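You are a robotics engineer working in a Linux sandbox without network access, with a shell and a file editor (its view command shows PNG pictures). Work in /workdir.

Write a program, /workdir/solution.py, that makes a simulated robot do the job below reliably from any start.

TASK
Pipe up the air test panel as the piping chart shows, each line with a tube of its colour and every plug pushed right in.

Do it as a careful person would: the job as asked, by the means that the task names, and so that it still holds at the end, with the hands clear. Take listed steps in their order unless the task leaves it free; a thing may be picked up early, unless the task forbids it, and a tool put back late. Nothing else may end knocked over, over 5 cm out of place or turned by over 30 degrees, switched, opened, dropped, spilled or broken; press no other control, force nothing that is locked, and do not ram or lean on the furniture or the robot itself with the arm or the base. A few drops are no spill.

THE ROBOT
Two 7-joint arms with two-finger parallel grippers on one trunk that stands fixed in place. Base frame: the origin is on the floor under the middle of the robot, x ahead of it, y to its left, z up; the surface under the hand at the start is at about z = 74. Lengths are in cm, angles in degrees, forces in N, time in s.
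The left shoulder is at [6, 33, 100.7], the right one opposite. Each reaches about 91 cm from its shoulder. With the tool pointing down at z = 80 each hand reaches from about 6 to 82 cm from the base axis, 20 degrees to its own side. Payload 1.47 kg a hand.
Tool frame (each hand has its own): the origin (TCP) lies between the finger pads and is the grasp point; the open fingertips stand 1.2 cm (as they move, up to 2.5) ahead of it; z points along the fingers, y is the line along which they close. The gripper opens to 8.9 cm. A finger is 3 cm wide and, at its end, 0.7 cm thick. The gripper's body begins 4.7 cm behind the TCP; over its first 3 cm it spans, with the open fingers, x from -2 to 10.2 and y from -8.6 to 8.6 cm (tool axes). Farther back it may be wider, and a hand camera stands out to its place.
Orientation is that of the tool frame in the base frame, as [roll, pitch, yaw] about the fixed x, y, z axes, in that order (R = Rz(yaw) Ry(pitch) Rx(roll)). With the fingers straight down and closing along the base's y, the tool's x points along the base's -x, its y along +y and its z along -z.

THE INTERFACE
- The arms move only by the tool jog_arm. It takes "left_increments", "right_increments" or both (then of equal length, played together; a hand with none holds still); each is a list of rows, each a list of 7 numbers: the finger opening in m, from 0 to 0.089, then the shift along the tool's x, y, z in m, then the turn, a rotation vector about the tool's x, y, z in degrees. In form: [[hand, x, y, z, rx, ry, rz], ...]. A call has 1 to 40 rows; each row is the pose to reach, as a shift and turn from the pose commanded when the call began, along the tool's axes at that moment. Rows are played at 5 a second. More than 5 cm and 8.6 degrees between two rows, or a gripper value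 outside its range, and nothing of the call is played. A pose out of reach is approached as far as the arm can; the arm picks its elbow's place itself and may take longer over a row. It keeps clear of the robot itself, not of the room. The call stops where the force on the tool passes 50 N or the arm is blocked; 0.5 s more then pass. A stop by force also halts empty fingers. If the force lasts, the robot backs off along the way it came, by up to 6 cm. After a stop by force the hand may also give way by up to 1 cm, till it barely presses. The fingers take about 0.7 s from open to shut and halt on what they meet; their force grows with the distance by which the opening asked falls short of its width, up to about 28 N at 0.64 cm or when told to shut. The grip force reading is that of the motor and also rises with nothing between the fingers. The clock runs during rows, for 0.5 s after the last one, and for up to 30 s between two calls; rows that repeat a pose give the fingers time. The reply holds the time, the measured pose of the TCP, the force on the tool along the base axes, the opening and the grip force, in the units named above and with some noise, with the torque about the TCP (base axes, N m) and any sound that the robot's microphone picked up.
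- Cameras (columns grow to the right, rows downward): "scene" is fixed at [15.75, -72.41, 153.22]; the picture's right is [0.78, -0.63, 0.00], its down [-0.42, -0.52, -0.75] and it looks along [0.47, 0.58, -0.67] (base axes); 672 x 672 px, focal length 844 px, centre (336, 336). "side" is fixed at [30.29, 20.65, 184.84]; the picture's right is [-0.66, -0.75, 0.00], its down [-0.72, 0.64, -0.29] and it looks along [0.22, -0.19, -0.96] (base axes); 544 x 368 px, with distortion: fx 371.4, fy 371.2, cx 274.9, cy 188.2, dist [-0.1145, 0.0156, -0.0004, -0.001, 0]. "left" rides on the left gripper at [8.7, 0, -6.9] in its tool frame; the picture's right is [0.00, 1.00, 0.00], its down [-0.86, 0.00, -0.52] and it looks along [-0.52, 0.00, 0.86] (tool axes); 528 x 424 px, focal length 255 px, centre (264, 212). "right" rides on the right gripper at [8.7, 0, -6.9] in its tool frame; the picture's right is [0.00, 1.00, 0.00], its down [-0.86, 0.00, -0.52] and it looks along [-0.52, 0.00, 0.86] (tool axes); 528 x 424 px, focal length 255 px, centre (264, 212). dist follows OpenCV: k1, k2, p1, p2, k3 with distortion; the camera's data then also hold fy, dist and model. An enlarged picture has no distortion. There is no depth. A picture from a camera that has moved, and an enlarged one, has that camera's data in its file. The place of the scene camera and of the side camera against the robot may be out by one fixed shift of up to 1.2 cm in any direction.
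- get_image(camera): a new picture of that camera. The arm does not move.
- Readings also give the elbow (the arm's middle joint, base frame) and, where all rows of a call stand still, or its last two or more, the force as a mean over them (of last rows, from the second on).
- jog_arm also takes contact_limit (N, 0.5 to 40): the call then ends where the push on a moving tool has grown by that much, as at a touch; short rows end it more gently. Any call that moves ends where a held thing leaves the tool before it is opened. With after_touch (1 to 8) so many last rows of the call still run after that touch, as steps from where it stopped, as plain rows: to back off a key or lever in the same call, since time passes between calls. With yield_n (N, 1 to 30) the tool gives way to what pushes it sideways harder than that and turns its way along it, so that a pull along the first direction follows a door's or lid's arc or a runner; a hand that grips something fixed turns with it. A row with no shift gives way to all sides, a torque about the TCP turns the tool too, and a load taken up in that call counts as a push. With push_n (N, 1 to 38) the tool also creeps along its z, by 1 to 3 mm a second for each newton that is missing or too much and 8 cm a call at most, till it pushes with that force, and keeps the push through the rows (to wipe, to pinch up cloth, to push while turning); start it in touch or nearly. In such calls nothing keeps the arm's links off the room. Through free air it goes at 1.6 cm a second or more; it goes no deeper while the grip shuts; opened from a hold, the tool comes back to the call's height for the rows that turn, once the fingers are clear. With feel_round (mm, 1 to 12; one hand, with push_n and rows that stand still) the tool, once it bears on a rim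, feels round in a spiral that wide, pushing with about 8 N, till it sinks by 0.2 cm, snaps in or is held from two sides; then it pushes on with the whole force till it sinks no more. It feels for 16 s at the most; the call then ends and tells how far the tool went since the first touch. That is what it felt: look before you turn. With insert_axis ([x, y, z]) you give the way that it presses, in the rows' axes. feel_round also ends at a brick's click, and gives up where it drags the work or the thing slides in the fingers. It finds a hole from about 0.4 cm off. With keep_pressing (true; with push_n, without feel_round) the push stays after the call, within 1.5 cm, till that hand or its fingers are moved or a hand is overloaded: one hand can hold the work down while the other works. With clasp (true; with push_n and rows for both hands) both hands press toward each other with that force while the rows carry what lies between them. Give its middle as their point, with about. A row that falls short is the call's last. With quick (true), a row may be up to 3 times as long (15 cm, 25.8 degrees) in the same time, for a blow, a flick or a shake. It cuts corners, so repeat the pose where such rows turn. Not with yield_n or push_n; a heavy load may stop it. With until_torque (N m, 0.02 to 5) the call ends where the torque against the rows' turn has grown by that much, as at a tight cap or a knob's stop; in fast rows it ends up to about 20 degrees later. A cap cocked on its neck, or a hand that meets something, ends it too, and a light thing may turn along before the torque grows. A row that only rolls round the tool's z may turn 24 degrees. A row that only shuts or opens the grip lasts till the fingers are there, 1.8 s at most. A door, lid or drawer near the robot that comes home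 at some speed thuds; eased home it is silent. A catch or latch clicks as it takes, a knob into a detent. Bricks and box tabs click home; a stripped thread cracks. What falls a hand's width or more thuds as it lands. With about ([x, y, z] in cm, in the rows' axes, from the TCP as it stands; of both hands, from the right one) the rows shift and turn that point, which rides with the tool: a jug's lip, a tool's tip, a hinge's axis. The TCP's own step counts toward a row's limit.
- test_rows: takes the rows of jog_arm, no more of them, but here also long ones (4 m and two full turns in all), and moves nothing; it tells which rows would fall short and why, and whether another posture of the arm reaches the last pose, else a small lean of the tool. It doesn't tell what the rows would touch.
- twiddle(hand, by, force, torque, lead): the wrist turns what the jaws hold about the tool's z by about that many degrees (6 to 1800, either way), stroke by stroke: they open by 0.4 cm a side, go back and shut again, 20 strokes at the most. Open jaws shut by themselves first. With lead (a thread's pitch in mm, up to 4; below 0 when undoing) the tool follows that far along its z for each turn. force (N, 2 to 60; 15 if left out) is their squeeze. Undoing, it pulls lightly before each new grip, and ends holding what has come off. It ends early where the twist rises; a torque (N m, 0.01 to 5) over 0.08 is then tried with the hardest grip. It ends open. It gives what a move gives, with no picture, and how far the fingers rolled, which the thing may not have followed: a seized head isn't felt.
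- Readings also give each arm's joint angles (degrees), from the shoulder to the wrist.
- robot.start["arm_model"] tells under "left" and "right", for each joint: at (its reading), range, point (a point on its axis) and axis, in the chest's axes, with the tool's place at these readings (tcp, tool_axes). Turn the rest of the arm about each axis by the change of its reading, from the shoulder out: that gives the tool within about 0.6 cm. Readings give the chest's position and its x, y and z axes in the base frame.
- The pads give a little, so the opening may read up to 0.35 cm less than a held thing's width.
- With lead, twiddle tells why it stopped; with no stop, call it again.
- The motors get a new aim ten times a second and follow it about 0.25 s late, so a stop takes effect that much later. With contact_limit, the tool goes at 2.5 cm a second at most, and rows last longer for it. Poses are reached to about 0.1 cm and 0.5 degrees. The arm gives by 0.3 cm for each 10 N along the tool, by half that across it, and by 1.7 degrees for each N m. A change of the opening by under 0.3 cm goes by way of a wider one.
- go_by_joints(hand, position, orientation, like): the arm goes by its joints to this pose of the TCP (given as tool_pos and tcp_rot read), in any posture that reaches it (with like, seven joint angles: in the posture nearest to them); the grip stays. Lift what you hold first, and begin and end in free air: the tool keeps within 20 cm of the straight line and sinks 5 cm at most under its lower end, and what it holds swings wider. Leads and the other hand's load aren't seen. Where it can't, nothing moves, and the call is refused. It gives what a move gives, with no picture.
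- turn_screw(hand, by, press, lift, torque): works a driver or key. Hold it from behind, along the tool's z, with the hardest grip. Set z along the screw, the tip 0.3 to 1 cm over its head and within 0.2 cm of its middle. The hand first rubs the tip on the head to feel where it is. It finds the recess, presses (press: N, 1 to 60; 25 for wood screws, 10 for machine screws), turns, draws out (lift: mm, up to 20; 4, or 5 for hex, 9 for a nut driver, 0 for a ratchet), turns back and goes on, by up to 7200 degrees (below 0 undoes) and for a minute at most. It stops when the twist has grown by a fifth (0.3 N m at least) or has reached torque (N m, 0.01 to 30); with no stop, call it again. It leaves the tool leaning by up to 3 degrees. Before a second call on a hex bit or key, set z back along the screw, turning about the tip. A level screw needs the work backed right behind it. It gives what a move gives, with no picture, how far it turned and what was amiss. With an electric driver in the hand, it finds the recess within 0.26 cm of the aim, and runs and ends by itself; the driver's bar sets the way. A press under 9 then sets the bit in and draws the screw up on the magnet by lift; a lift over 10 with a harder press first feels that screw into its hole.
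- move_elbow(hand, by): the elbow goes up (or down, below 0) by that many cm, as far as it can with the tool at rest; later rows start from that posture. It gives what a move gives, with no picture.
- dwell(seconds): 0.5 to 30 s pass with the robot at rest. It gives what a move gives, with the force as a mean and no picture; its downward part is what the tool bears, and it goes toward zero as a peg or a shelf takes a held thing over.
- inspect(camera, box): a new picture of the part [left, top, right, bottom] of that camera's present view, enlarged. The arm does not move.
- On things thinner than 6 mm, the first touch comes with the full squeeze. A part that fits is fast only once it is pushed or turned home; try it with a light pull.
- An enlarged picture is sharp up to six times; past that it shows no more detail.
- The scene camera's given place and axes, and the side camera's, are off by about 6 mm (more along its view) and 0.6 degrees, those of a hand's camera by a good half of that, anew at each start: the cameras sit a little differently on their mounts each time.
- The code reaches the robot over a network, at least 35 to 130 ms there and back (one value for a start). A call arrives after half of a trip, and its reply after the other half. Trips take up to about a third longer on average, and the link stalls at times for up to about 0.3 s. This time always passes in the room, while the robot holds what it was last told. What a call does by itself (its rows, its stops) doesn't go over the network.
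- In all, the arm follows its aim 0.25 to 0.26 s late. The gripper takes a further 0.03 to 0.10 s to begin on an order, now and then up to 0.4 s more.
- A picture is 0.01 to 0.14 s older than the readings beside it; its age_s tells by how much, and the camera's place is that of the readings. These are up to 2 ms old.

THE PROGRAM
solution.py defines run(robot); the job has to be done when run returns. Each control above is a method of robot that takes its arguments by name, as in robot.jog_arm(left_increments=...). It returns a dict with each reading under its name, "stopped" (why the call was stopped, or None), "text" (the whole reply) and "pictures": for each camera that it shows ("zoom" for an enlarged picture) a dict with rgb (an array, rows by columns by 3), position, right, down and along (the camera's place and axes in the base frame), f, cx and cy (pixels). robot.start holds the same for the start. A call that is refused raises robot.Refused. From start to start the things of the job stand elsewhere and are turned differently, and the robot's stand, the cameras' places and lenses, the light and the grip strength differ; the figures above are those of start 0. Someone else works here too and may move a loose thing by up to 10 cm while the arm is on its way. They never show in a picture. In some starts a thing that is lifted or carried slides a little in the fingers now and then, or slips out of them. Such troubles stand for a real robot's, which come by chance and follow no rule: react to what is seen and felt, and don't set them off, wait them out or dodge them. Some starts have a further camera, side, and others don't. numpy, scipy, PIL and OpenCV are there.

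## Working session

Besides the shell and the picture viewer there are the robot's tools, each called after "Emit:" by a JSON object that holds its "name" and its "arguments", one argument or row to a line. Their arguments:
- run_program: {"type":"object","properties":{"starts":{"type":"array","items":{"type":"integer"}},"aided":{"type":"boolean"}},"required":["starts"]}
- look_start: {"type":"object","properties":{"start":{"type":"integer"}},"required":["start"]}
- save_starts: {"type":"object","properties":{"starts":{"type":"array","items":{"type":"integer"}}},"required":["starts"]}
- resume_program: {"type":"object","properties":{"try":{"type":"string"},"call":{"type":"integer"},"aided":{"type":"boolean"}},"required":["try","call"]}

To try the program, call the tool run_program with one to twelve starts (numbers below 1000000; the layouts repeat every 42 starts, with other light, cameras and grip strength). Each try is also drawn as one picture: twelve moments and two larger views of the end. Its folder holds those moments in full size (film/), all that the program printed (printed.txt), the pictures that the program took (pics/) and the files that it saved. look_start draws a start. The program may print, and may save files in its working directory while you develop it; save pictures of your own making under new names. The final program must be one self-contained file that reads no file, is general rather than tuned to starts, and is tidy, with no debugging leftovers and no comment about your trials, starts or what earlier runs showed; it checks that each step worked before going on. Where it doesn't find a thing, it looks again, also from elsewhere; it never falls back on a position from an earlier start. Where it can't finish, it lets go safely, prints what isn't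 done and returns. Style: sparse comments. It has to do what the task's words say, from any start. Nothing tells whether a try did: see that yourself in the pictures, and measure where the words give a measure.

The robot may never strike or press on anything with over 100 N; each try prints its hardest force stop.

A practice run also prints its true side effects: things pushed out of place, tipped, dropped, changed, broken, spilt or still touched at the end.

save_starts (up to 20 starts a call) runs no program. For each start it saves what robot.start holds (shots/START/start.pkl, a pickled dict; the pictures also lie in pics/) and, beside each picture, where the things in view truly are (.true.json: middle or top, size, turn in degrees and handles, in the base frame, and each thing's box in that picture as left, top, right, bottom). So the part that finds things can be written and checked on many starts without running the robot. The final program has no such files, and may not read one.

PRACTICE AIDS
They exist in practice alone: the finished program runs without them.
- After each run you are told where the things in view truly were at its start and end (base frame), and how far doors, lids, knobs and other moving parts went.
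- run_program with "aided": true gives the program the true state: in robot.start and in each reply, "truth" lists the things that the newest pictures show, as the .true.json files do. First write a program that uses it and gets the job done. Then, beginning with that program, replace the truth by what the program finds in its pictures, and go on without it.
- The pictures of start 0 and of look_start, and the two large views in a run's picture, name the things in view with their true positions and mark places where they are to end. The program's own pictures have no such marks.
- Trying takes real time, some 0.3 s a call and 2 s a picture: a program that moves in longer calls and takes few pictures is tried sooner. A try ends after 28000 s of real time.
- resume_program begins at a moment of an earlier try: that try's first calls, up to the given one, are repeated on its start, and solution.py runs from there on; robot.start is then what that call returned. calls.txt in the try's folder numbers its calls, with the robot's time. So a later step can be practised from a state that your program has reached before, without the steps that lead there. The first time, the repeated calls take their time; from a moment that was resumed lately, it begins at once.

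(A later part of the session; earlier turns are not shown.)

View /tmp/a.png

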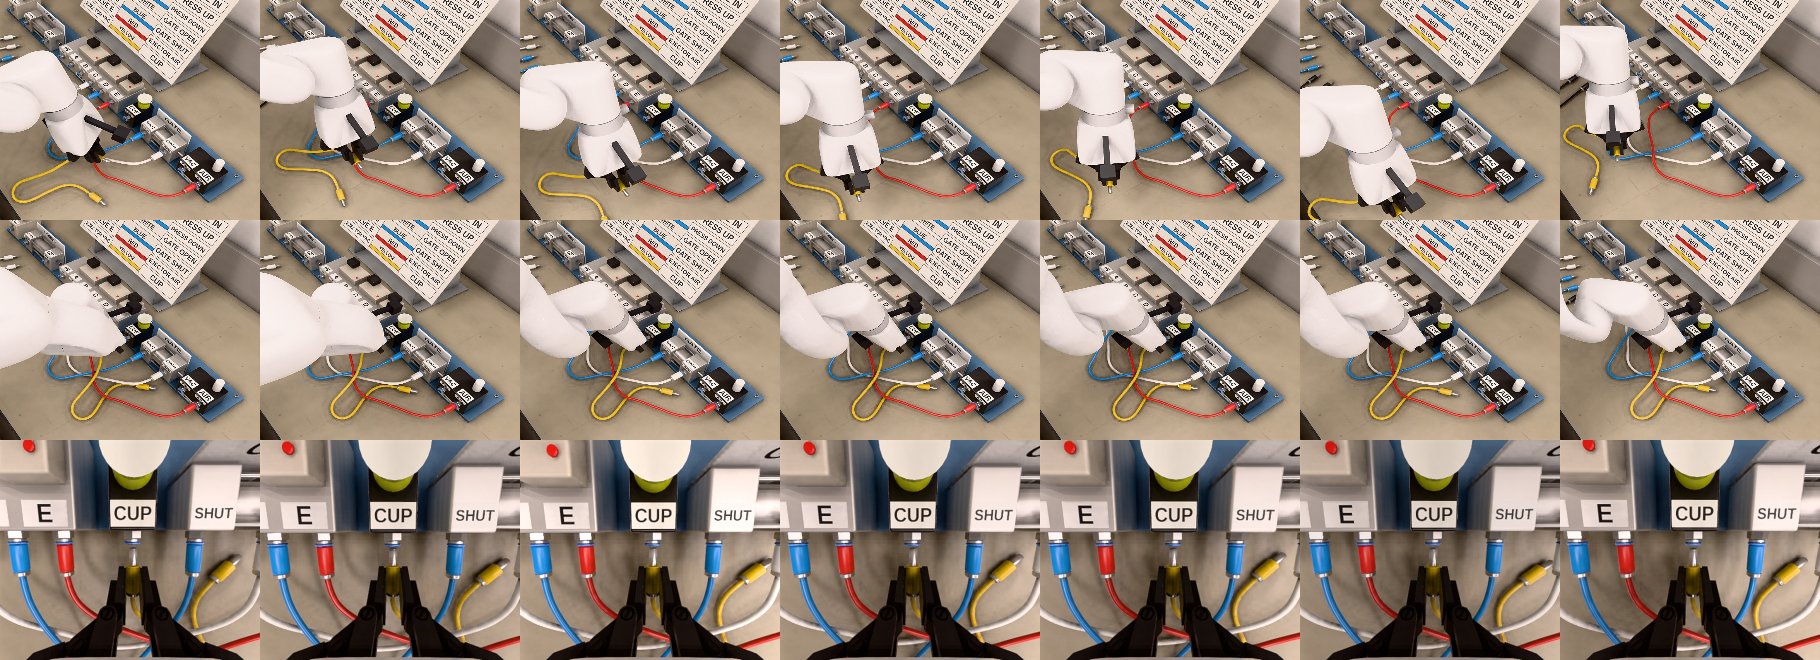

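```bash
cd /workdir && ./mk && wc -l solution.py src/*.py && cat mk && cat w/res.py && ls runs | tail -20
```

```text
  1675 solution.py
   321 src/a_base.py
   160 src/b_panel.py
   345 src/c_sight.py
   298 src/d_grip.py
   551 src/e_job.py
  3350 total
#!/bin/bash
cd /workdir; cat src/*.py > solution.py; python3 -m py_compile solution.py
# res.py RUN st:op,secs ... -> writes a solution.py that resumes at those ops; prints the call numbers
from su import *
T={}
for a in sys.argv[2:]:
    st,k=a.split(':'); k,secs=map(int,k.split(',')); r=f'runs/{sys.argv[1]}_start{st}'; o=ops(r)[k]
    txt=open(r+'/log.txt').read(); clock=float(re.findall(r'\n    \. (\S+)',txt[:txt.index(o['sv'])])[-1])
    call=min((abs(float(l.split()[1])-clock),int(l.split()[0])) for l in open(r+'/calls.txt') if l.split()[3] in('jog_arm','go_by_joints'))[1]
    org,yaw,m=pickle.load(open(r+'/panel.pkl','rb'))
    T[clock]=(list(map(float,org)),float(yaw),[list(map(float,x)) for x in m],eval(o['sv'][o['sv'].index('] [')+2:]),secs); print(r[5:],call)
open('solution.py','w').write(''.join(open(f).read() for f in sorted(glob.glob('src/*.py')))+f'''
STATES={T}
_run=run
def run(robot):
    global CAP, locate_panel
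    org,yaw,m,filled,secs=STATES[min(STATES,key=lambda c:abs(c-robot.start['clock']))]
    CAP=robot.start['clock']+secs
    def locate_panel(hands):
        for h,x in zip(hands,m): h.mount=np.array(x)
        return Panel(org,yaw)
    init=Line.__init__
    def init2(s,*a):
        init(s,*a); s.filled=[p for p in s.ports if p in filled]
    Line.__init__=init2
    _run(robot)
''')
023_start784
023_start827
023_start870
023_start913
023_start956
024_start1297
024_start1341
024_start1384
024_start1386
024_start1429
024_start1478
024_start1526
024_start1571
024_start1617
024_start1671
024_start1714
024_start1750
025_start1341
026_start1750
027_start1750
```

```bash
cd /workdir && cat src/e_job.py
```

```text
# ---------------------------------------------------------------- handling

class Setback(Exception):
    """A step did not work; it can be tried again after a new look."""


def take(grip):
    """Comes down beside any tubes overhead, pushes them aside, and closes on the part."""
    hand, hover = grip.hand, grip.pos + grip.HOVER * UP
    above = vec(*(hover + grip.entry)[:2], max(TABLE_Z + 11, hover[2] + 3))
    if norm(turn_of(hand.rot.T @ grip.rot)) > 60 or norm(hand.pos - above) > 25:
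        hand.travel(above + 5 * UP, grip.rot)
    if norm(grip.entry) or (norm(grip.overhead[:, :2]) < 4).sum() > 3:
        hand.move(above, grip.rot, opening=0.3)
        if hand.follow([(hover + grip.entry, grip.rot), (hover, grip.rot)], step=1.0, contact_limit=14):
            hand.move(opening=grip.opening)
    else:
        hand.follow([(above, grip.rot), (hover + 0.5 * UP, grip.rot)], opening=grip.opening)
    miss = (grip.pos - hand.pos) * vec(1, 1, 0)
    if hand.stopped or norm(miss) > 0.7:
        raise Setback("the hand did not reach the plug")
    hand.move(grip.pos + miss / 2, grip.rot, step=0.3, contact_limit=7, hold=2)
    log('   down', hand.pos - grip.pos, hand.force)  #DBG
    if hand.stopped:
        hand.move(hand.pos + 0.05 * UP)
    high = hand.pos[2] - grip.pos[2]
    leeway = grip.depth - 0.3 if grip.part == "tube" else 0.45 * (hand.force[2] < 2)
    if high > max(leeway, 0.22):
        raise Setback("a finger landed on something")
    hand.pinch(2 * grip.radius - 0.35)
    log('   pinched', hand.gap)  #DBG
    check_hold(grip)
    if grip.part != "tube":
        hand.move(opening=0.0, hold=1, free=False)
    log('   gap', hand.gap)  #DBG
    check_hold(grip)
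    if grip.part != "tube" and high > 0.25 and hand.gap < 2 * grip.radius - 0.1:
        raise Setback("the grip is too shallow")


def check_hold(grip):
    if not -0.3 < grip.hand.gap - 2 * grip.radius < 0.2:
        raise Setback("the fingers do not hold the " + grip.part)


def release(hand, guard=6):
    """Lets go and lifts the hand clear. The fingers stay narrow until they are above all tubes."""
    hand.move(opening=max(2.6, hand.gap), hold=2)
    hand.rebase()
    care = dict(step=1.5, **({"contact_limit": guard} if guard else {}))
    for _ in range(2):
        push = hand.force * vec(1, 1, 0)
        if guard and norm(push) > 0.9:  # a tube that leans on a finger would ride up with it
            log('   EASE', push)  #DBG
            hand.move(hand.pos + 1.5 * unit(push) + UP, hold=2, **care)
    for height, opening in ((TABLE_Z + 11, hand.opening), (TABLE_Z + 19, WIDE_OPEN)):
        for _ in range(4):
            if hand.move(vec(*hand.pos[:2], max(hand.pos[2], height)), opening=opening, **care):
                break
            log('   HOOKED', hand.force)  #DBG
            hand.move(hand.pos + min(norm(hand.force), 3) * unit(hand.force), **care)


def lead(grip, poses, limit=8):
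    """Carries what is held through these poses; False if its tube catches and a light tug does not free it."""
    hand = grip.hand
    for pose in poses:
        for _ in range(3):
            arrived = hand.move(*pose, step=1.0, contact_limit=limit)
            check_hold(grip)
            if arrived or norm(hand.force) > limit - 2:
                break
            log('   TUG', hand.force)  #DBG
        if not arrived:
            return False
    return True


def way_out(grip, lift=Grip.HOVER):
    hover = grip.pos + lift * UP
    return [(hover, grip.rot), (hover + grip.entry, grip.rot)]


def hoist(grip):
    """Lifts a loose tube out from among the others, and lowers it over its new place."""
    pos, rot = grip.target
    start, top = grip.pos + grip.entry, TABLE_Z + HANG_HEIGHT + FINGER_REACH
    if not lead(grip, way_out(grip) + [grip.hand.within_reach(vec(*start[:2], top), grip.rot)]):
        lead(grip, way_out(grip)[1:])
        return False
    return lead(grip, [grip.hand.within_reach(vec(*pos[:2], top), rot), (pos + 1.2 * UP, rot)])


def shift(grip):
    """Brings the plug to where it can be taken; False if it was stopped short."""
    pos, rot = grip.target
    log('   shift to', pos, grip.spot, 'HOIST' * int(grip.hoisted))  #DBG
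    arrived = hoist(grip) if grip.hoisted else lead(grip, way_out(grip, 1.2) + [(pos + 1.2 * UP, rot)], limit=6)
    grip.hand.picture()  #DBG
    grip.hand.move(vec(*grip.hand.aim_pos[:2], pos[2]), step=0.4, contact_limit=5)
    release(grip.hand)
    return arrived


class Insertion:
    """Works a held plug into a port by feel."""

    SEARCH = ((0, 0), (0, 0.3), (0, -0.3), (0, 0.6), (0, -0.6), (0.25, 0), (-0.25, 0), (0, 0.9), (0, -0.9))

    def __init__(self, panel, grip, plug, port):
        self.panel, self.grip, self.hand, self.mouth = panel, grip, grip.hand, panel.port(port)
        self.tip = (plug.point(TIP) - self.hand.pos) @ self.hand.rot * vec(1, 0, 1)
        self.rot = attitude(panel.yaw, grip.tilt)
        self.snaps = self.hand.heard.count("snap")

    def pose(self, along, back, height, tilt=None):
        """The tool pose that puts the plug's tip here."""
        rot = attitude(self.panel.yaw, tilt) if tilt else self.rot
        return self.panel.before(along, back, height) - rot @ self.tip, rot

    def offset(self):
        """The tip from the port's mouth: inward, left and up."""
        return (self.hand.pos + self.hand.rot @ self.tip - self.mouth) @ self.panel.axes

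    def nudge(self, step):
        """Moves the aim a little, and returns the push on the plug."""
        hand = self.hand
        hand.move(hand.aim_pos + self.panel.axes @ step, step=0.3, hold=2, free=False)
        log('   nudge', self.offset(), hand.force, hand.gap, hand.heard[-8:])  #DBG
        check_hold(self.grip)
        return -hand.force @ self.panel.inward

    def steer(self, depth, aside, gain):
        return self.nudge((vec(depth, *aside) - self.offset()) * vec(1, gain, gain))

    def slide(self, by):
        """A step along the port that gives way to sideways force, and makes up for the arm's sag under load."""
        push, aside, up = self.hand.force @ self.panel.axes * vec(-1, 1, 1)
        return self.nudge(vec(by, aside / 50, up / 45 + 0.25 * by * ramp(abs(push), 2, 8)))

    def enter(self, aside):
        slack = self.steer(-0.35, aside, 1.0)
        for _ in range(3):
            if norm(self.offset()[1:] - aside) > 0.1 or self.offset()[0] > -0.1:
                slack = self.steer(-0.35, aside, 0.6)
        push = self.steer(0.3, aside, 0.4) - slack
        for _ in range(4):
            if push < 6.5 and self.offset()[0] < 0.65:
                push = self.steer(self.offset()[0] + 0.35, aside, 0.4) - slack
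        return self.offset()[0] > 0.55

    def snapped(self):
        return self.hand.heard.count("snap") > self.snaps

    def push_home(self):
        """Pushes till the plug snaps in, and tries it with a light pull."""
        for _ in range(9):
            push = self.slide(0.45)
            if push > (14 if self.snapped() else 24):
                break
        depth = self.offset()[0]
        for _ in range(5):
            if push > -3.5 and depth - self.offset()[0] < 0.4:
                push = self.slide(-max((push + 5) / 22, 0.15))
        log('   PUSHED snap', self.snapped(), 'depth', round(depth, 2), 'pull', round(push, 1), self.offset())  #DBG
        if depth - self.offset()[0] > 0.4 or not (self.snapped() or push <= -3.5):
            return False
        self.slide(max(-push, 0) / 20)
        return True

    def succeeds(self):
        entries = (aside for aside in self.SEARCH if self.enter(aside))
        return any(self.push_home() for _ in islice(entries, 2))


# ---------------------------------------------------------------- the job

class Piping:
    SURVEYS = ((0, 0), (10, 5), (-10, -4), (6, -5), (-6, 7), (-12, 2), (12, 0))

    def __init__(self, robot):
        self.hands = [Hand(robot, "left"), Hand(robot, "right")]
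        self.panel, self.lines = None, []
        self.ghosts, self.silent = [], set()
        self.tries, self.pushes, self.patience = Counter(), Counter(), Counter()
        self.pops, self.doubtful = 0, False

    def work(self):
        self.panel = locate_panel(self.hands)
        self.lines = [Line(self.panel, *entry) for entry in CHART]
        self.hands[0].wall = self.panel.before(WALL, 0, 0)[1]
        pickle.dump((self.panel.origin, self.panel.yaw, [h.mount for h in self.hands]), open('panel.pkl', 'wb'))  #DBG
        fruitless = 0
        for _ in range(100):
            if self.hands[0].reply['clock'] > CAP or self.hands[1].reply['clock'] > CAP: raise Stuck('cap')  #DBG
            pops = sum(hand.heard.count("pop") for hand in self.hands)
            if self.doubtful or pops > self.pops or all(line.done for line in self.lines):
                if not self.check_ports():
                    continue
                self.pops, self.doubtful = pops, False
                if all(line.done for line in self.lines):
                    return
            plan = self.survey(fruitless)
            choice = self.choose(plan, 0.6 if fruitless < 2 else 0.4)
            fruitless = 0 if choice and self.attempt(plan, *choice) else fruitless + 1
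            if fruitless > 20:
                break
        raise Stuck("the plugs that are left could not be found or taken")

    # ------------------------------------------------------------ looking

    def survey(self, variant=0):
        """Looks over the table from above with both hands, from elsewhere for each variant."""
        aside, back = self.SURVEYS[variant % len(self.SURVEYS)]
        for hand in sorted(self.hands, key=lambda hand: hand.sign * hand.pos[1]):
            drawn = min(back, self.panel.origin[0] - (60 if hand.wall - hand.shoulder[1] < 19 else 55))
            place = self.panel.before(39.5 - hand.sign * 22.5 + aside, 15.5 + drawn, 47)
            pose = hand.camera_pose(place, attitude(self.panel.yaw, 14 + min(drawn, drawn / 2)))
            if norm(hand.pos - pose[0]) > 1:
                hand.travel(*pose)
            if hand.opening < WIDE_OPEN:
                hand.move(opening=WIDE_OPEN)
        sight = Sight([hand.picture(CLEAR_BOX) for hand in self.hands], self.panel)
        log('SURVEY', [v.n for v in sight.views], [p for l in self.lines for p in l.filled])  #DBG
        return Plan(sight, self.lines)

    def make_way(self, hand, *points):
        other = self.hands[hand.sign > 0]
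        aside = vec(32, 36 * other.sign, 108)
        if min(hand.sign * (point[1] - other.pos[1]) for point in points) < 36 and norm(other.pos - aside) > 1:
            other.travel(aside, attitude())

    def viewpoints(self, hands, point):
        """A hand and its poses for two slanting views of a point and one from straight above."""
        above = vec(*point[:2], self.panel.table + 23)
        for hand, turn, ahead in product(hands, (0, 30, -30, 60, -60, 90, -90), (-4, 4)):
            yaw = self.panel.yaw + turn
            poses = [hand.camera_pose(above + heading_axes(yaw) @ vec(x, y, 0), attitude(yaw, TILT - 2.5 * x))
                     for x, y in ((ahead, 6 * hand.sign), (ahead, -6 * hand.sign), (0, 0))]
            if all(hand.reaches(*pose) for pose in poses):
                return hand, poses
        raise Setback("no camera can get above the plug")

    def look_closely(self, plan, hand, point):
        hand, poses = self.viewpoints([hand, self.hands[hand.sign > 0]], point)
        self.make_way(hand, point)
        if norm(turn_of(hand.rot.T @ poses[0][1])) > 50 or norm(hand.pos - poses[0][0]) > 38:
            hand.travel(poses[0][0] + 3 * UP, poses[0][1])
        views = []
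        for pose, pan in zip(poses, (66 * hand.sign, -66 * hand.sign, 0)):
            hand.move(*pose, opening=WIDE_OPEN, step=4.5, hold=1)
            views.insert(0, hand.picture(CLEAR_BOX + [pan, 0, pan, 0]))
        log('CLOSE', [v.n for v in views], point)  #DBG
        close = Sight(views, self.panel)
        plan.add_look(close, point)
        return close

    def check_ports(self):
        """Looks at everything that was plugged in; False if a plug had to be pushed home again."""
        for first, last in ((0, 20), (28, 42), (46, 63), (70, 81)):
            group = [(line, port) for line in self.lines for port in line.filled if first <= PORTS[port] <= last]
            if not group:
                continue
            hand, views = self.hands[first > 42], []
            self.make_way(hand, self.panel.before(first, 0, 0), self.panel.before(last, 0, 0))
            for side, go in ((-1, hand.travel), (1, hand.move)):
                place = self.panel.before((first + last) / 2 + 4.5 * side, 2, 27)
                go(*hand.camera_pose(place, attitude(self.panel.yaw)))
                views.append(hand.picture(CLEAR_BOX - side * vec(52, 0, 52, 0)))
            sight = Sight(views, self.panel)
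            for line, port in group:
                out = sight.standing_out(line.seated(port))
                if out is None:
                    log('EMPTY', port)  #DBG
                    line.filled.remove(port)
                elif out > min(0.1 + 0.08 * self.pushes[port], 0.22) or port in self.silent:
                    self.push_again(Plan(sight, []), hand, line, port, out)
                    return False
        return True

    # ------------------------------------------------------------ choosing

    def moves(self, sight, colour, least):
        """The moves of one colour that agree with the chart and with what is plugged in."""
        lines = [line for line in self.lines if line.colour == colour and not line.done]
        begun = next((line for line in lines if line.filled), None)
        count = sum(2 - len(line.filled) for line in lines)
        if not lines:
            return []

        def credit(plug):
            doubts = sum(ghost.colour == colour and norm(ghost.middle - plug.middle) < 1.2 for ghost in self.ghosts)
            return plug.likeness + 0.2 * bool(plug.mate) - 0.25 * doubts

        loose = sorted(sight.plugs(colour), key=credit, reverse=True)[:count + 1]
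        sight.pair_up(loose + ([begun.seated(begun.filled[0])] if begun else []))
        loose = [plug for plug in sorted(loose, key=credit, reverse=True)[:count] if credit(plug) > least]
        single = [plug for plug in loose if plug.mate not in loose]
        if begun:
            ends = [plug for plug in loose if plug.mate and plug.mate.port]
            if not ends and len(loose) == count and len(single) == 1 and not single[0].mate:
                ends = single
            return [Move(plug, begun, port) for plug in ends for port in begun.ports if port not in begun.filled]
        for plug in single:
            plug.mate = None
        if len(loose) == count and len(single) == 2:
            single[0].mate, single[1].mate = single[::-1]
        moves = []
        for plug in loose:
            mine, others = ([self.panel.local(p.middle)[0] for p in loose if (p in (plug, plug.mate)) == own]
                            for own in (True, False))
            line = lines[0 if np.mean(mine) < np.mean(others if others and plug.mate else 38) else -1]
            right = plug.is_right_end()
            ports = line.ports if right is None else [line.ports[int(right)]]
            moves += [Move(plug, line, port) for port in ports]
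        return moves

    def forecast(self, plan, moves):
        """A function that tells how much trouble a first end makes now and for the lines after it."""
        starts = [move for move in moves if move.first]
        loose = {move.line: move.plug for move in starts}
        fresh = frozenset(loose)

        @lru_cache(None)
        def hindrance(move, line, piped):
            plug = move.plug
            if piped:
                room = 3.5 + 2 * ramp(self.panel.local(plug.middle)[1], 9, 5)
                return (4 * ramp(distance(line.arch, plug.middle), room, 0.8) + 1.2 * line.encloses(plug.middle)
                        + 8 * ramp(distance(line.arch, move.landings()).min(1), 4.5, 1))
            if line is move.line or line not in loose:
                return vec(0, 0.2, 0.6) / len(CHART)
            other = loose[line]
            tube = np.r_[other.tube, [end.point(1) for end in (other, other.mate) if end]]
            burden = plan.burden(plug, line.colour) if distance(tube, plug.tube).min() < 1 else 0
            burden = min(burden, 6) * (1 + any(done.encloses(plug.middle) for done in plan.done))
            return (0.6 * burden + 3 * ramp(distance(tube, plug.middle), 2.4, 1.5)
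                    + 2.5 * ramp(distance(tube, move.landings()).min(1), 3.5, 1))

        @lru_cache(None)
        def trouble(move, waiting=fresh):
            costs = sum(hindrance(move, line, bool(line.filled) or line in fresh - waiting) for line in self.lines)
            costs += 8 * ramp(move.kink, 20, 32)  # a plug bent toward its mate drives that under the ports
            costs += 12 * move.pinned
            if waiting == fresh:
                move.lay = costs.argmin()
                move.costs = costs  #DBG
            rest = waiting - {move.line}
            return costs.min() + min((trouble(other, rest) for other in starts if other.line in rest), default=0)

        return trouble

    def is_pinned(self, plan, move):
        """Whether the tube lies crossed with this end below, so that the other would ride up on it."""
        plug, line = move.plug, move.line
        if not (move.first and plug.crosses_mate()):
            line.lower_end = None
        elif not line.lower_end:
            with suppress(Setback):
                close = self.look_closely(plan, self.hands[int(plug.middle[1] < 0)], plug.point(-3))
                ends = [Plug(end.colour, end.pose) for end in (plug, plug.mate)]
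                for end, mate in zip(ends, ends[::-1]):
                    close.locate(end, plan.sight.view_of(end.middle).place)
                    end.mate = mate
                under = ends[0].lies_under_mate(plan.clouds[plug.colour])
                line.lower_end = next(port for port in line.ports if (port == move.port) == under)
                log('   lower end', line.lower_end, ends)  #DBG
        return line.lower_end == move.port

    def choose(self, plan, least):
        """The move to make next and the hand for it, or None."""
        moves = [move for colour in COLOURS for move in self.moves(plan.sight, colour, least)]
        for move in moves:
            move.pinned = self.is_pinned(plan, move)
        trouble = self.forecast(plan, moves)
        best = min((trouble(move) for move in moves if move.first), default=0)
        grips = {move: direct_grip(plan, self.hands, move) for move in moves}
        efforts = {move: min(grip.cost, 6) if grip else 6 for move, grip in grips.items()}
        options = []
        for move, grip in grips.items():
            # What is hard at both ends of a tube seldom gets easier by waiting.
            cost = efforts[move] - 0.7 * min(efforts[other] for other in moves if other.line is move.line)
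            cost += 6 * ramp(move.plug.likeness, 0.75, 0.4)
            cost += 4 * max(self.tries[move.port] - 1, 0)
            cost += trouble(move) - best + 4 * (not move.plug.mate) if move.first else -16
            options.append((cost, move, grip.hand if grip else self.hands[int(move.plug.middle[1] < 0)]))
            move.note = (round(cost, 1), move.plug, move.port, (round(trouble(move), 1), move.costs) if move.first else 0, grip)  #DBG
        for o in sorted(options, key=lambda o: o[0])[:5]: log('   option', *o[1].note)  #DBG
        return min(options, key=lambda option: option[0])[1:] if options else None

    # ------------------------------------------------------------ acting

    def attempt(self, plan, move, hand):
        """Plugs the plug in, or lays it where it can be taken; False if neither came about."""
        log('HANDLE', hand.reply['clock'], move.plug, move.port, hand.side, 'tries', self.tries[move.port])  #DBG
        grip = None
        self.tries[move.port] += 1
        try:
            grip = self.find_grip(plan, move, hand)
            self.patience[move.port] += 1.5 if grip.target else -1.5
            self.make_way(grip.hand, grip.point, grip.target[0] if grip.target else self.panel.port(move.port))
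            take(grip)
            if grip.target:
                move.line.rests.append(grip.rest)
                move.line.lower_end = None
                if not shift(grip):
                    move.line.failed.append(grip.point)
            else:
                self.plug_in(plan, move, grip)
            return True
        except Setback:
            log('SETBACK', traceback.format_exc().splitlines()[-1])  #DBG
            if grip:
                grip.hand.picture()  #DBG
                move.line.failed.append(grip.point)
                self.put_back(plan, move, grip)
            return False

    def find_grip(self, plan, move, hand):
        plug = move.plug
        seen = Plug(plug.colour, plug.pose)
        self.look_closely(plan, hand, plug.middle).locate(plug, plan.sight.view_of(plug.middle).place)
        log('   fitted', plug, truth_near(plan.sight.view_of(seen.middle), plug.point(0.6)))  #DBG
        if plug.likeness < 0.5:
            self.ghosts.append(seen)
            raise Setback("the plug is not where it was seen")
        grip = direct_grip(plan, self.hands, move)
        log('   direct', grip)  #DBG
        # Each shift makes an awkward direct grip more welcome, and each direct try a shift.
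        patience = self.patience[move.port]
        if not grip or grip.cost > 4 + patience:
            other = shifting_grip(plan, self.hands, move, 1)
            if other and not plan.looked_at(other.point):
                self.look_closely(plan, other.hand, other.point)
                other = shifting_grip(plan, self.hands, move, np.inf)
            if other and (not grip or (other.part != "sleeve" and other.cost < grip.cost + 8 - 2 * patience)):
                grip = other
            log('   other', other)  #DBG
        log('   grip', grip)  #DBG
        if not grip:
            raise Setback("the plug cannot be gripped")
        return grip

    def plug_in(self, plan, move, grip):
        hand, along = grip.hand, PORTS[move.port]
        insertion = Insertion(self.panel, grip, move.plug, move.port)
        self.lift(plan, move, grip, insertion)
        if move.first:
            self.lay_tube(move, hand, insertion)
        if not lead(grip, [insertion.pose(along, 2, CARRY_HEIGHT), insertion.pose(along, 1.2, PORT_HEIGHT)]):
            raise Setback("the tube caught on the way")
        held(grip.hand, 'ready', insertion.tip)  #DBG
        move.line.filled.append(move.port)
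        self.doubtful = True
        if not insertion.succeeds():
            raise Setback("the plug did not go in")
        log('   PLUGGED', move.port)  #DBG
        self.doubtful = not insertion.snapped()
        if self.doubtful:
            self.silent.add(move.port)
        release(hand, guard=None)

    def lift(self, plan, move, grip, insertion):
        """Raises the plug. A loose tube is hung up, after it is drawn out from under the piped ones."""
        hand, start = grip.hand, grip.pos + grip.entry
        top = insertion.pose(0, 0, HANG_HEIGHT if move.first else CARRY_HEIGHT)[0][2]
        way = [hand.within_reach(vec(*start[:2], top), grip.rot)]
        middles = [(line.left + line.right) / 2 for line in plan.done if line.encloses(grip.point + grip.entry)]
        if move.first and middles:
            along = self.panel.local(grip.point + grip.entry)[0]
            along += np.clip(np.mean(middles) - along, -5, 5)
            way = [(start + 5.5 * UP, grip.rot), insertion.pose(along, 1, 10, 30), insertion.pose(along, -2, 16, 45),
                   hand.within_reach(*insertion.pose(along, 4, HANG_HEIGHT))]
        if not lead(grip, way_out(grip) + way):
            if hand.pos[2] > start[2] + 5.5:
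                lead(grip, [(start + 5.5 * UP, grip.rot)])
            raise Setback("the tube caught as it was lifted")

    def lay_tube(self, move, hand, insertion):
        """Lowers the hanging tube so that its free end comes to lie in the open, on top of the rest."""
        log('   LAY', move.lay, self.panel.local(move.landings()[move.lay, 1])[:2], move.plug.mate and round(move.side * (move.plug.mate.middle - move.plug.middle) @ move.plug.axes[:, 1], 1))  #DBG
        high, low = (hand.within_reach(insertion.pose(PORTS[move.port] - move.side * aside, back, height)[0],
                                       euler("z", move.side * turn) @ insertion.rot)
                     for (aside, back, turn), height in zip(move.LAYS[move.lay][:2], (HANG_HEIGHT, 12)))
        self.make_way(hand, high[0], low[0])
        halfway = hand.within_reach((hand.pos + high[0]) / 2, insertion.rot)
        if not (hand.follow([halfway, high], step=2.5, hold=3) and hand.move(*low, step=1.5)):
            raise Setback("the hand was stopped on the way")

    def push_again(self, plan, hand, line, port, out):
        log('RESEAT', port, out)  #DBG
        self.silent.discard(port)
        self.pushes[port] += 1
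        if self.pushes[port] > 3:
            line.filled.remove(port)
            raise Stuck(f"the plug in {port} does not stay in")
        plug = line.seated(port)
        plug.place(np.r_[plug.point(-out), plug.pose[3:]])
        grip = Grip(plan, hand, "sleeve", -0.3, plug.point(-0.3), plug.yaw, TILT)
        with suppress(Setback):
            take(grip)
            Insertion(self.panel, grip, plug, port).push_home()
        if hand.gap < 0.3:
            line.filled.remove(port)
        release(hand)

    def put_back(self, plan, move, grip):
        """Lays down whatever the fingers still hold, and lifts the hand clear."""
        hand = grip.hand
        if hand.opening < 0.3 < hand.gap and hand.pos[2] > grip.pos[2] + 1:
            way, grip.target = [], (grip.pos + grip.entry + 0.3 * UP, grip.rot)
            if norm((hand.pos - grip.target[0])[:2]) > 3 and hand.pos[2] > self.panel.table + PORT_HEIGHT + 1:
                if move.first:
                    Rests(plan, move).aim(grip, hand.pos)
                drawn = hand.pos - self.panel.inward * max(0, 6 - self.panel.local(hand.pos)[1])
                height = max(hand.pos[2], self.panel.table + CARRY_HEIGHT + 2)
                way = [(drawn, hand.aim_rot), (vec(*drawn[:2], height), hand.aim_rot),
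                       (vec(*grip.target[0][:2], height), grip.target[1])]
            hand.follow(way + [grip.target], step=1.0, contact_limit=8)
        release(hand)

    def withdraw(self):
        """Lets go, and takes both hands up and away from the panel."""
        for hand in sorted(self.hands, key=lambda hand: hand.pos[2]):
            if hand.pos[2] < TABLE_Z + 16:
                release(hand)
            if self.panel:
                with suppress(Stuck):
                    hand.travel(vec(36, 28 * hand.sign, 108), attitude())


CAP = 2600  #DBG
def truth_near(view, point):  #DBG
    near = [t for t in view.truth or [] if t['name'].endswith('plug') and norm(vec(*t['centre']) - point) < 2.5]  #DBG
    return [(t['name'], t['centre'], t['yaw'], t.get('tilt')) for t in sorted(near, key=lambda t: norm(vec(*t['centre']) - point))[:1]]  #DBG
def held(hand, tag, tip):  #DBG
    v = hand.picture([176, 175, 352, 316])  #DBG
    log('   HELD', tag, v.n, 'tip', hand.pos + hand.rot @ tip, truth_near(v, hand.pos + hand.rot @ vec(0.8, 0, 2.6)))  #DBG
def run(robot):
    LOG.extend([open('log.txt', 'w'), open('views.pkl', 'wb')])  #DBG
    job = Piping(robot)
    try:
        job.work()
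    except (Stuck, robot.Refused) as reason:
        print("Stopped:", reason)
    finally:
        if job.panel: job.survey()  #DBG
        job.withdraw()
    filled = [port for line in job.lines for port in line.filled]
    missing = [f"{colour} tube into {port}" for colour, *ports in CHART for port in ports if port not in filled]
    print("Not done: " + ", ".join(missing) if missing else "All seven lines are piped.")
```

```bash
cd /workdir && cat src/d_grip.py
```

```text
# ---------------------------------------------------------------- what is in the way

class Line:
    """A line of the chart, with its ports from left to right."""

    def __init__(self, panel, colour, *ports):
        self.panel, self.colour, self.ports = panel, colour, ports
        self.left, self.right = (PORTS[port] for port in ports)
        self.filled, self.rests, self.failed, self.lower_end = [], [], [], None
        half, angles = (self.right - self.left) / 2, np.linspace(0, np.pi, 60)
        depth = np.sqrt((TUBE_LENGTH / 2) ** 2 - (1.15 * half) ** 2)
        self.arch = panel.before(self.left + half - half * np.cos(angles), 3 + depth * np.sin(angles), ARCH_HEIGHT)

    @property
    def done(self):
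        return len(self.filled) == 2

    def encloses(self, points):
        """Whether these points lie between the panel and the line's tube, once that is piped."""
        along, back, _ = self.panel.local(points)
        arch_along, arch_back, _ = self.panel.local(self.arch)
        return back < np.interp(along, np.sort(arch_along), arch_back, -np.inf, -np.inf)

    def seated(self, port):
        pose = np.r_[self.panel.before(PORTS[port], SLEEVE, PORT_HEIGHT), self.panel.yaw, 0]
        return Plug(self.colour, pose, port=port)


class Move:
    """A loose plug and the port that it is to go into."""

    # Ways to lay a hanging tube down, as (along, back, turn) from its first port toward its second:
    # the held plug high up, the held plug low down, and the free plug as it comes to lie.
    LAYS = (((9, 7, 10), (8, 11, 60), (15, 14.5, 68)),
            ((8, 3, -15), (12, 8, 5), (16.5, 11, 52)),
            ((1.5, 3, -50), (7, 5, 0), (13.5, 7.2, 38)))

    def __init__(self, plug, line, port):
        self.plug, self.line, self.port = plug, line, port
        self.side = 1 if port == line.ports[1] else -1
        self.first, self.pinned, self.lay = not line.filled, False, 0
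        self.kink = self.side * wrap(plug.yaw - bearing(plug.middle - plug.tube[len(plug.tube) // 2]))

    def landings(self):
        """For each way to lay the tube, points along the plug at its free end."""
        panel = self.line.panel
        along, back, turn = np.transpose([lies for *_, lies in self.LAYS])
        middles = panel.before(PORTS[self.port] - self.side * along, back, 0)
        return middles[:, None] + direction(panel.yaw + self.side * turn)[:, None] * vec(-1.5, 0, 1.5)[:, None]


class Plan:
    """What lies on the table and what hangs over it, as points."""

    # Corners of the fingers, their linkage and the camera, in the tool frame.
    HULL = np.concatenate([mesh(x, y, [z]).reshape(-1, 3) for x, y, z in (
        ((-1.5, 1.5), (-2.3, 2.3), FINGER_REACH), ((-1.5, 1.5), (-3.6, 3.6), -1.5),
        ((-2, 2), (-6.6, 0, 6.6), -4.2), ((-4, 4), (-7, 7), -7), ((6, 8, 10.2), (-3, 3), -4.7))])

    def __init__(self, sight, lines):
        self.sight, self.panel = sight, sight.panel
        self.done = [line for line in lines if line.done]
        self.looks = []
        traced = []
        for line in self.done:
            left, right = (line.seated(port) for port in line.ports)
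            cost, path = sight.trace(left, [right], ARCH_HEIGHT)[1][0]
            log('   arch', line.ports, round(cost, 1))  #DBG
            if cost < 15:
                line.arch = path
                traced.append(line)
        for line in traced:
            sight.pass_over(line.arch, TUBE_R, [sight.view_of(line.arch[0])], line.colour)
        seated = [line.seated(port) for line in lines for port in line.filled]
        for plug in seated:
            sight.pass_over(np.array([plug.point(SLEEVE), plug.point(REAR + SLEEVE_R)]), SLEEVE_R, sight.views)
        self.stubs = np.reshape([plug.point(ahead) for plug in seated for ahead in np.arange(-6, 1.1, 0.5)], (-1, 3))
        self.fixed = np.concatenate([self.stubs] + [line.arch for line in self.done])
        grid = self.panel.before(*mesh(np.arange(WALL + 1, 100, 0.25), np.arange(0, TABLE_DEPTH, 0.25)).T, 0.5)
        self.clouds = {name: np.concatenate([grid[sight.share(name, grid) > 0.5]]
                                            + [line.arch for line in self.done if line.colour == name] * 4)
                       for name in MATERIALS}

    def add_look(self, close, centre):
        self.looks.append(centre)
        for name, new in close.clouds().items():
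            old = self.clouds[name]
            new = new[self.panel.local(new)[1] > 0]
            self.clouds[name] = np.r_[old[norm((old - centre)[:, :2]) > 8], new[norm((new - centre)[:, :2]) < 8]]

    def looked_at(self, point):
        return any(norm((point - centre)[:2]) < 5.5 for centre in self.looks)

    def clutter(self):
        return np.concatenate(list(self.clouds.values()))

    def onto_tube(self, colour, point):
        """The middle of the tube of this colour next to a point, or None."""
        cloud = self.clouds[colour]
        for radius in (1.3, 0.7):
            near = cloud[norm((cloud - point)[:, :2]) < radius]
            if len(near) < 5:
                return None
            point = vec(*near[:, :2].mean(0), np.median(near[:, 2]))
        return point

    def burden(self, plug, colour):
        """About how many tubes of another colour lie over the plug's; those near the plug count for more."""
        points = np.linspace(plug.tube[:-1], plug.tube[1:], 3, endpoint=False)
        weights = 1 + 3 * ramp(np.arange(points.shape[1]), 16, 6)
        return (colour != plug.colour) * ramp(self.sight.share(colour, points), 0.4, 0.8).mean(0) @ weights

    def astray(self, line, points):
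        """Whether a tube would have to pass round one that is piped beside its own ports to get here."""
        return sum(other.encloses(points) for other in self.done if other.right < line.left or other.left > line.right)

    def allows(self, hand, pos, rot):
        """Whether the hand can be here, clear of the panel, of the wall and of what is plugged in."""
        along, back, height = self.panel.local(pos + self.HULL @ rot.T)
        skyline = np.select([along < WALL + 2, back < -14, back < -3.2, back < -0.7, back < 0.3], [99, 40, 11.8, 7.4, 6], -1)
        x, y, z = ((self.stubs - pos) @ rot).T
        give = 1.2 * np.maximum(self.panel.local(self.stubs)[1] - 3, 0) - 0.6
        width = np.interp(z, (-4.2, -1.5, FINGER_REACH), (6.6, 3.6, 2.3))
        pressed = (abs(x) < 2) & (abs(y) < width - give) & (z < FINGER_REACH + SLEEVE_R)
        return hand.reaches(pos, rot) and (height > skyline).all() and not pressed.any()


# ---------------------------------------------------------------- where to take hold

class Grip:
    """A way to take hold of a plug by its sleeve, its stem or its tube, so far ahead of its middle."""

    HOVER = 1.7
    SIDESTEPS = mesh(np.arange(-5, 5.1, 0.5), np.arange(-5, 5.1, 0.5), [0]).reshape(-1, 3)

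    def __init__(self, plan, hand, part, ahead, point, yaw, tilt=0.0, pitch=0.0):
        self.hand, self.part, self.ahead, self.point, self.yaw, self.tilt = hand, part, ahead, point, yaw, tilt
        self.radius = RADII[part]
        self.rot = attitude(yaw, tilt + pitch)
        self.entry, self.target, self.rest, self.hoisted = np.zeros(3), None, None, False

        depth = 0.65 + 0.02 * abs(pitch) if part == "sleeve" else 1.0
        around = (plan.clutter() - point) @ heading_axes(yaw)
        around = around[(norm(around[:, :2]) < 8) & (around[:, 2] > -depth - 0.15)]
        lean = 0.6 * np.tan(np.radians(tilt)) * np.maximum(around[:, 2], 0)
        around[:, 0] -= np.clip(around[:, 0], -lean, 0)
        self.overhead = around[around[:, 2] > 2.5]
        beside = around[(around[:, 2] <= 2.5) & (abs(around[:, 0]) < FINGER_HALF_WIDTH + 0.1), 1]
        gaps = np.outer([1, -1], beside) - self.radius
        rooms = vec(*(np.sort(np.r_[gap[gap > 0.3], 2, 2, 2])[2] - 0.05 for gap in gaps))
        left, right = np.clip(rooms - FINGER_THICK - 0.15, 0.2, 0.75)
        self.opening = 2 * self.radius + left + right
        self.cost = 12 * np.maximum(FINGER_THICK + 0.3 - rooms, 0).sum() + 0.3 * (1.5 - left - right)
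        self.rooms = rooms  #DBG

        rise = FINGER_HALF_WIDTH * np.sin(np.radians(tilt))
        ends = point + heading_axes(yaw, pitch) @ vec(0, (left - right) / 2, rise - depth)
        ends[2] = max(ends[2], plan.panel.table + 0.1 + FINGER_HALF_WIDTH * abs(self.rot[2, 0]))
        self.pos, self.depth = ends - FINGER_REACH * self.rot[:, 2], point[2] - ends[2]
        self.cost += (abs(yaw) / 200 + tilt / 50 + hand.stretch(self.pos, self.rot)
                      + 2 * ramp(-hand.sign * point[1], 0, 25))
        if abs(yaw) > MOST_YAW or not plan.allows(hand, self.pos, self.rot):
            self.cost = np.inf

    def find_entry(self, plan):
        """Finds where fingers and plug can pass between the tubes that hang overhead."""
        x, y, _ = np.moveaxis(self.overhead - self.SIDESTEPS[:, None], -1, 0)
        hit = (abs(x) < FINGER_HALF_WIDTH + 0.5) & (abs(y) < self.radius + FINGER_THICK + 0.3)
        if self.part == "sleeve":
            hit |= (x > 0) & (x < TIP + 0.5 - self.ahead) & (abs(y) < STEM_R + 0.4)
        steps = norm(self.SIDESTEPS)
        costs = 0.6 * steps + 3 * ramp(steps, 1.5, 3) + 12 * ramp(hit.sum(1), 1, 12)
        for k in np.argsort(costs)[:60]:
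            self.entry = heading_axes(self.yaw) @ self.SIDESTEPS[k]
            if plan.allows(self.hand, self.pos + self.entry + self.HOVER * UP, self.rot):
                self.cost += costs[k]
                return
        self.cost = np.inf

    def __repr__(self):  #DBG
        return f'<{self.part} {"shift" if self.target else "DIRECT"} {self.hand.side} {self.point} y{self.yaw:.0f} t{self.tilt} open{self.opening:.1f} a{self.ahead:.1f} rooms{self.rooms} entry{self.entry[:2]} c{self.cost:.1f}>'  #DBG


def cheapest(grips, finish, failed):
    """The best of some grips, to whose costs finish adds, or None."""
    best, least = None, np.inf
    for grip in grips:
        grip.cost += 3 * sum(norm((grip.point - spot)[:2]) < 1.5 for spot in failed) ** 2
    for grip in sorted(grips, key=lambda grip: grip.cost)[:40]:
        if grip.cost < least:
            finish(grip)
        if grip.cost < least:
            best, least = grip, grip.cost
    return best


def direct_grip(plan, hands, move):
    """The best grip with which the plug can be plugged in."""
    plug, panel, grips = move.plug, plan.panel, []
    for hand, tilt, (ahead, cost) in product(hands, (TILT, 22.0, 30.0), ((-0.3, 0), (-0.8, 0.6))):
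        if hand.reaches(panel.port(move.port) + vec(-2, 0, 2), attitude(panel.yaw, tilt)):
            ahead += 0.02 * (tilt - TILT)
            grips.append(Grip(plan, hand, "sleeve", ahead, plug.point(ahead), plug.yaw, tilt, plug.pitch))
            grips[-1].cost += cost + 2 * ramp(-hand.sign * panel.port(move.port)[1], 0, 25)
            grips[-1].cost += 0 if move.first else 6 * plan.astray(move.line, plug.middle)
    return cheapest(grips, lambda grip: grip.find_entry(plan), move.line.failed)


def shifting_grip(plan, hands, move, unseen_cost):
    """The best grip with which the plug can be drawn to a better place, with the pose to go to."""
    plug, grips = move.plug, []
    places = [("sleeve", -0.3, plug.point(-0.3), plug.yaw), ("stem", 3.1, plug.point(3.1), plug.yaw)]
    tube = [plan.onto_tube(plug.colour, point) for point in plug.tube[:32]]
    for k in range(2, len(tube) - 2, 2):
        if all(point is not None for point in tube[k - 2:k + 3]):
            places.append(("tube", REAR - 0.7 * k - 0.4, np.mean(tube[k - 1:k + 3], 0), bearing(tube[k - 1] - tube[k + 2])))
    for (part, ahead, point, heading), hand, turn in product(places, hands, (0, 180)):
        for tilt in (0.0,) if part == "tube" else (0.0, TILT, 28.0):
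            grip = Grip(plan, hand, part, ahead, point, wrap(heading + turn), tilt)
            grip.cost += 0.1 * abs(ahead) + (0 if plan.looked_at(point) else unseen_cost)
            grip.cost += 4 * ramp(distance(plan.fixed, point), 3.5, 1.5)
            grips.append(grip)
    rests = Rests(plan, move)

    def finish(grip):
        grip.find_entry(plan)
        rests.aim(grip, grip.point + grip.entry)

    return cheapest(grips, finish, move.line.failed)


class Rests:
    """Spots and headings in which a plug might be laid, and what speaks against each."""

    def __init__(self, plan, move):
        self.plan, self.plug = plan, move.plug
        plug, panel = move.plug, plan.panel
        along, back, turn = mesh(np.arange(-6, 87, 1.5), np.arange(6, 22, 1.5), range(-75, 76, 15)).reshape(-1, 3).T
        self.spots, self.headings = panel.before(along, back, SLEEVE_R), panel.yaw + turn
        clutter = plan.clutter()
        own = np.r_[plug.tube[:20], [plug.point(ahead) for ahead in np.arange(REAR, TIP, 0.5)]]
        clutter = clutter[distance(own, clutter) > 0.9]
        body = self.spots + np.multiply.outer([-1.5, 0, 1.5], direction(self.headings))
        self.costs = (6 * ramp(distance(clutter, body).min(0), 3.5, 0.8) + abs(turn) / 90
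                      + 5 * ramp(distance(plan.fixed, body).min(0), 4.5, 1.5)
                      + 4 * ramp(distance(plan.stubs, self.spots), 6, 3))
        for spot in move.line.rests + [plug.middle]:
            self.costs += 4 * (norm(self.spots - spot) < 2.5)
        bends = self.spots - LEG * direction(self.headings)
        self.seated = None if move.first else move.line.seated(move.line.filled[0])
        if self.seated:
            # With one end plugged in, the tube springs back unless it is left close to its own shape.
            self.costs += 8 * ramp(norm((bends - self.seated.point(-LEG - 2))[:, :2]), 2.5, 8)
            self.costs += 6 * ramp(abs(-move.side * turn - 40), 15, 40) + 10 * plan.astray(move.line, self.spots)
        else:
            self.costs += norm(bends - plug.point(-LEG)) / 15 + sum(line.encloses(self.spots) for line in plan.done)

    def crowding(self, grip):
        """The two ends of a tube part only where the held one is moved away from the other."""
        plug, mate = self.plug, self.plug.mate
        if self.seated or not mate:
            return 0
        across = unit(plug.axes[:, 1] + mate.axes[:, 1])
        gap = (plug.middle - mate.middle) @ across
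        gains = (self.spots - plug.middle) @ across * np.sign(gap)
        if grip.part == "tube" and plug.crosses_mate():
            gains = np.minimum(gains, 0)
        return 6 * ramp(abs(gap) + gains, 5, 2.5)

    def aim(self, grip, start):
        """Gives the grip the best pose to lay the plug down in, coming from start, and adds its cost."""
        plan, plug = self.plan, self.plug
        turns = wrap(self.headings - plug.yaw)
        arm = grip.point - plug.middle
        goals = self.spots + norm(arm[:2]) * direction(bearing(arm) + turns)
        ways = np.linspace(start if start[2] < plan.panel.table + PORT_HEIGHT else goals, goals, 9)[1:]
        sideways = abs((self.spots - plug.middle) @ plug.axes[:, 1])
        backs = plan.panel.local(goals)[1]
        dragging = (norm(goals - start) / 8 + self.crowding(grip) + 0.5 * sideways * ramp(-grip.ahead, 5, 16)
                    + 12 * ramp(distance(plan.fixed, ways).min(0), 3, 1)
                    + 6 * ramp(backs, TABLE_DEPTH - 2, TABLE_DEPTH + 4))
        hoisting = 9 + 12 * ramp(distance(plan.fixed, goals), 5, 1) + 100 * ((backs > 21) | bool(self.seated))
        totals = (self.costs + np.minimum(dragging, hoisting) + abs(turns) / 60
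                  + 100 * (abs(grip.yaw + turns) > MOST_YAW))
        if self.seated:
            slack = TUBE_LENGTH - REAR + grip.ahead - norm(goals - self.seated.point(REAR))
            totals += 12 * ramp(slack, 4, 0)
        for k in np.argsort(totals)[:150]:
            rot = attitude(grip.yaw + turns[k], grip.tilt)
            pos = vec(*goals[k, :2], plan.panel.table + grip.radius + 0.1) + rot @ grip.rot.T @ (grip.pos - grip.point)
            if totals[k] < 100 and plan.allows(grip.hand, pos, rot):
                grip.target, grip.rest, grip.hoisted = (pos, rot), self.spots[k], hoisting[k] < dragging[k]
                grip.cost += totals[k]
                grip.spot = (self.spots[k], self.headings[k], self.costs[k], totals[k])  #DBG
                return
        grip.cost = np.inf
```

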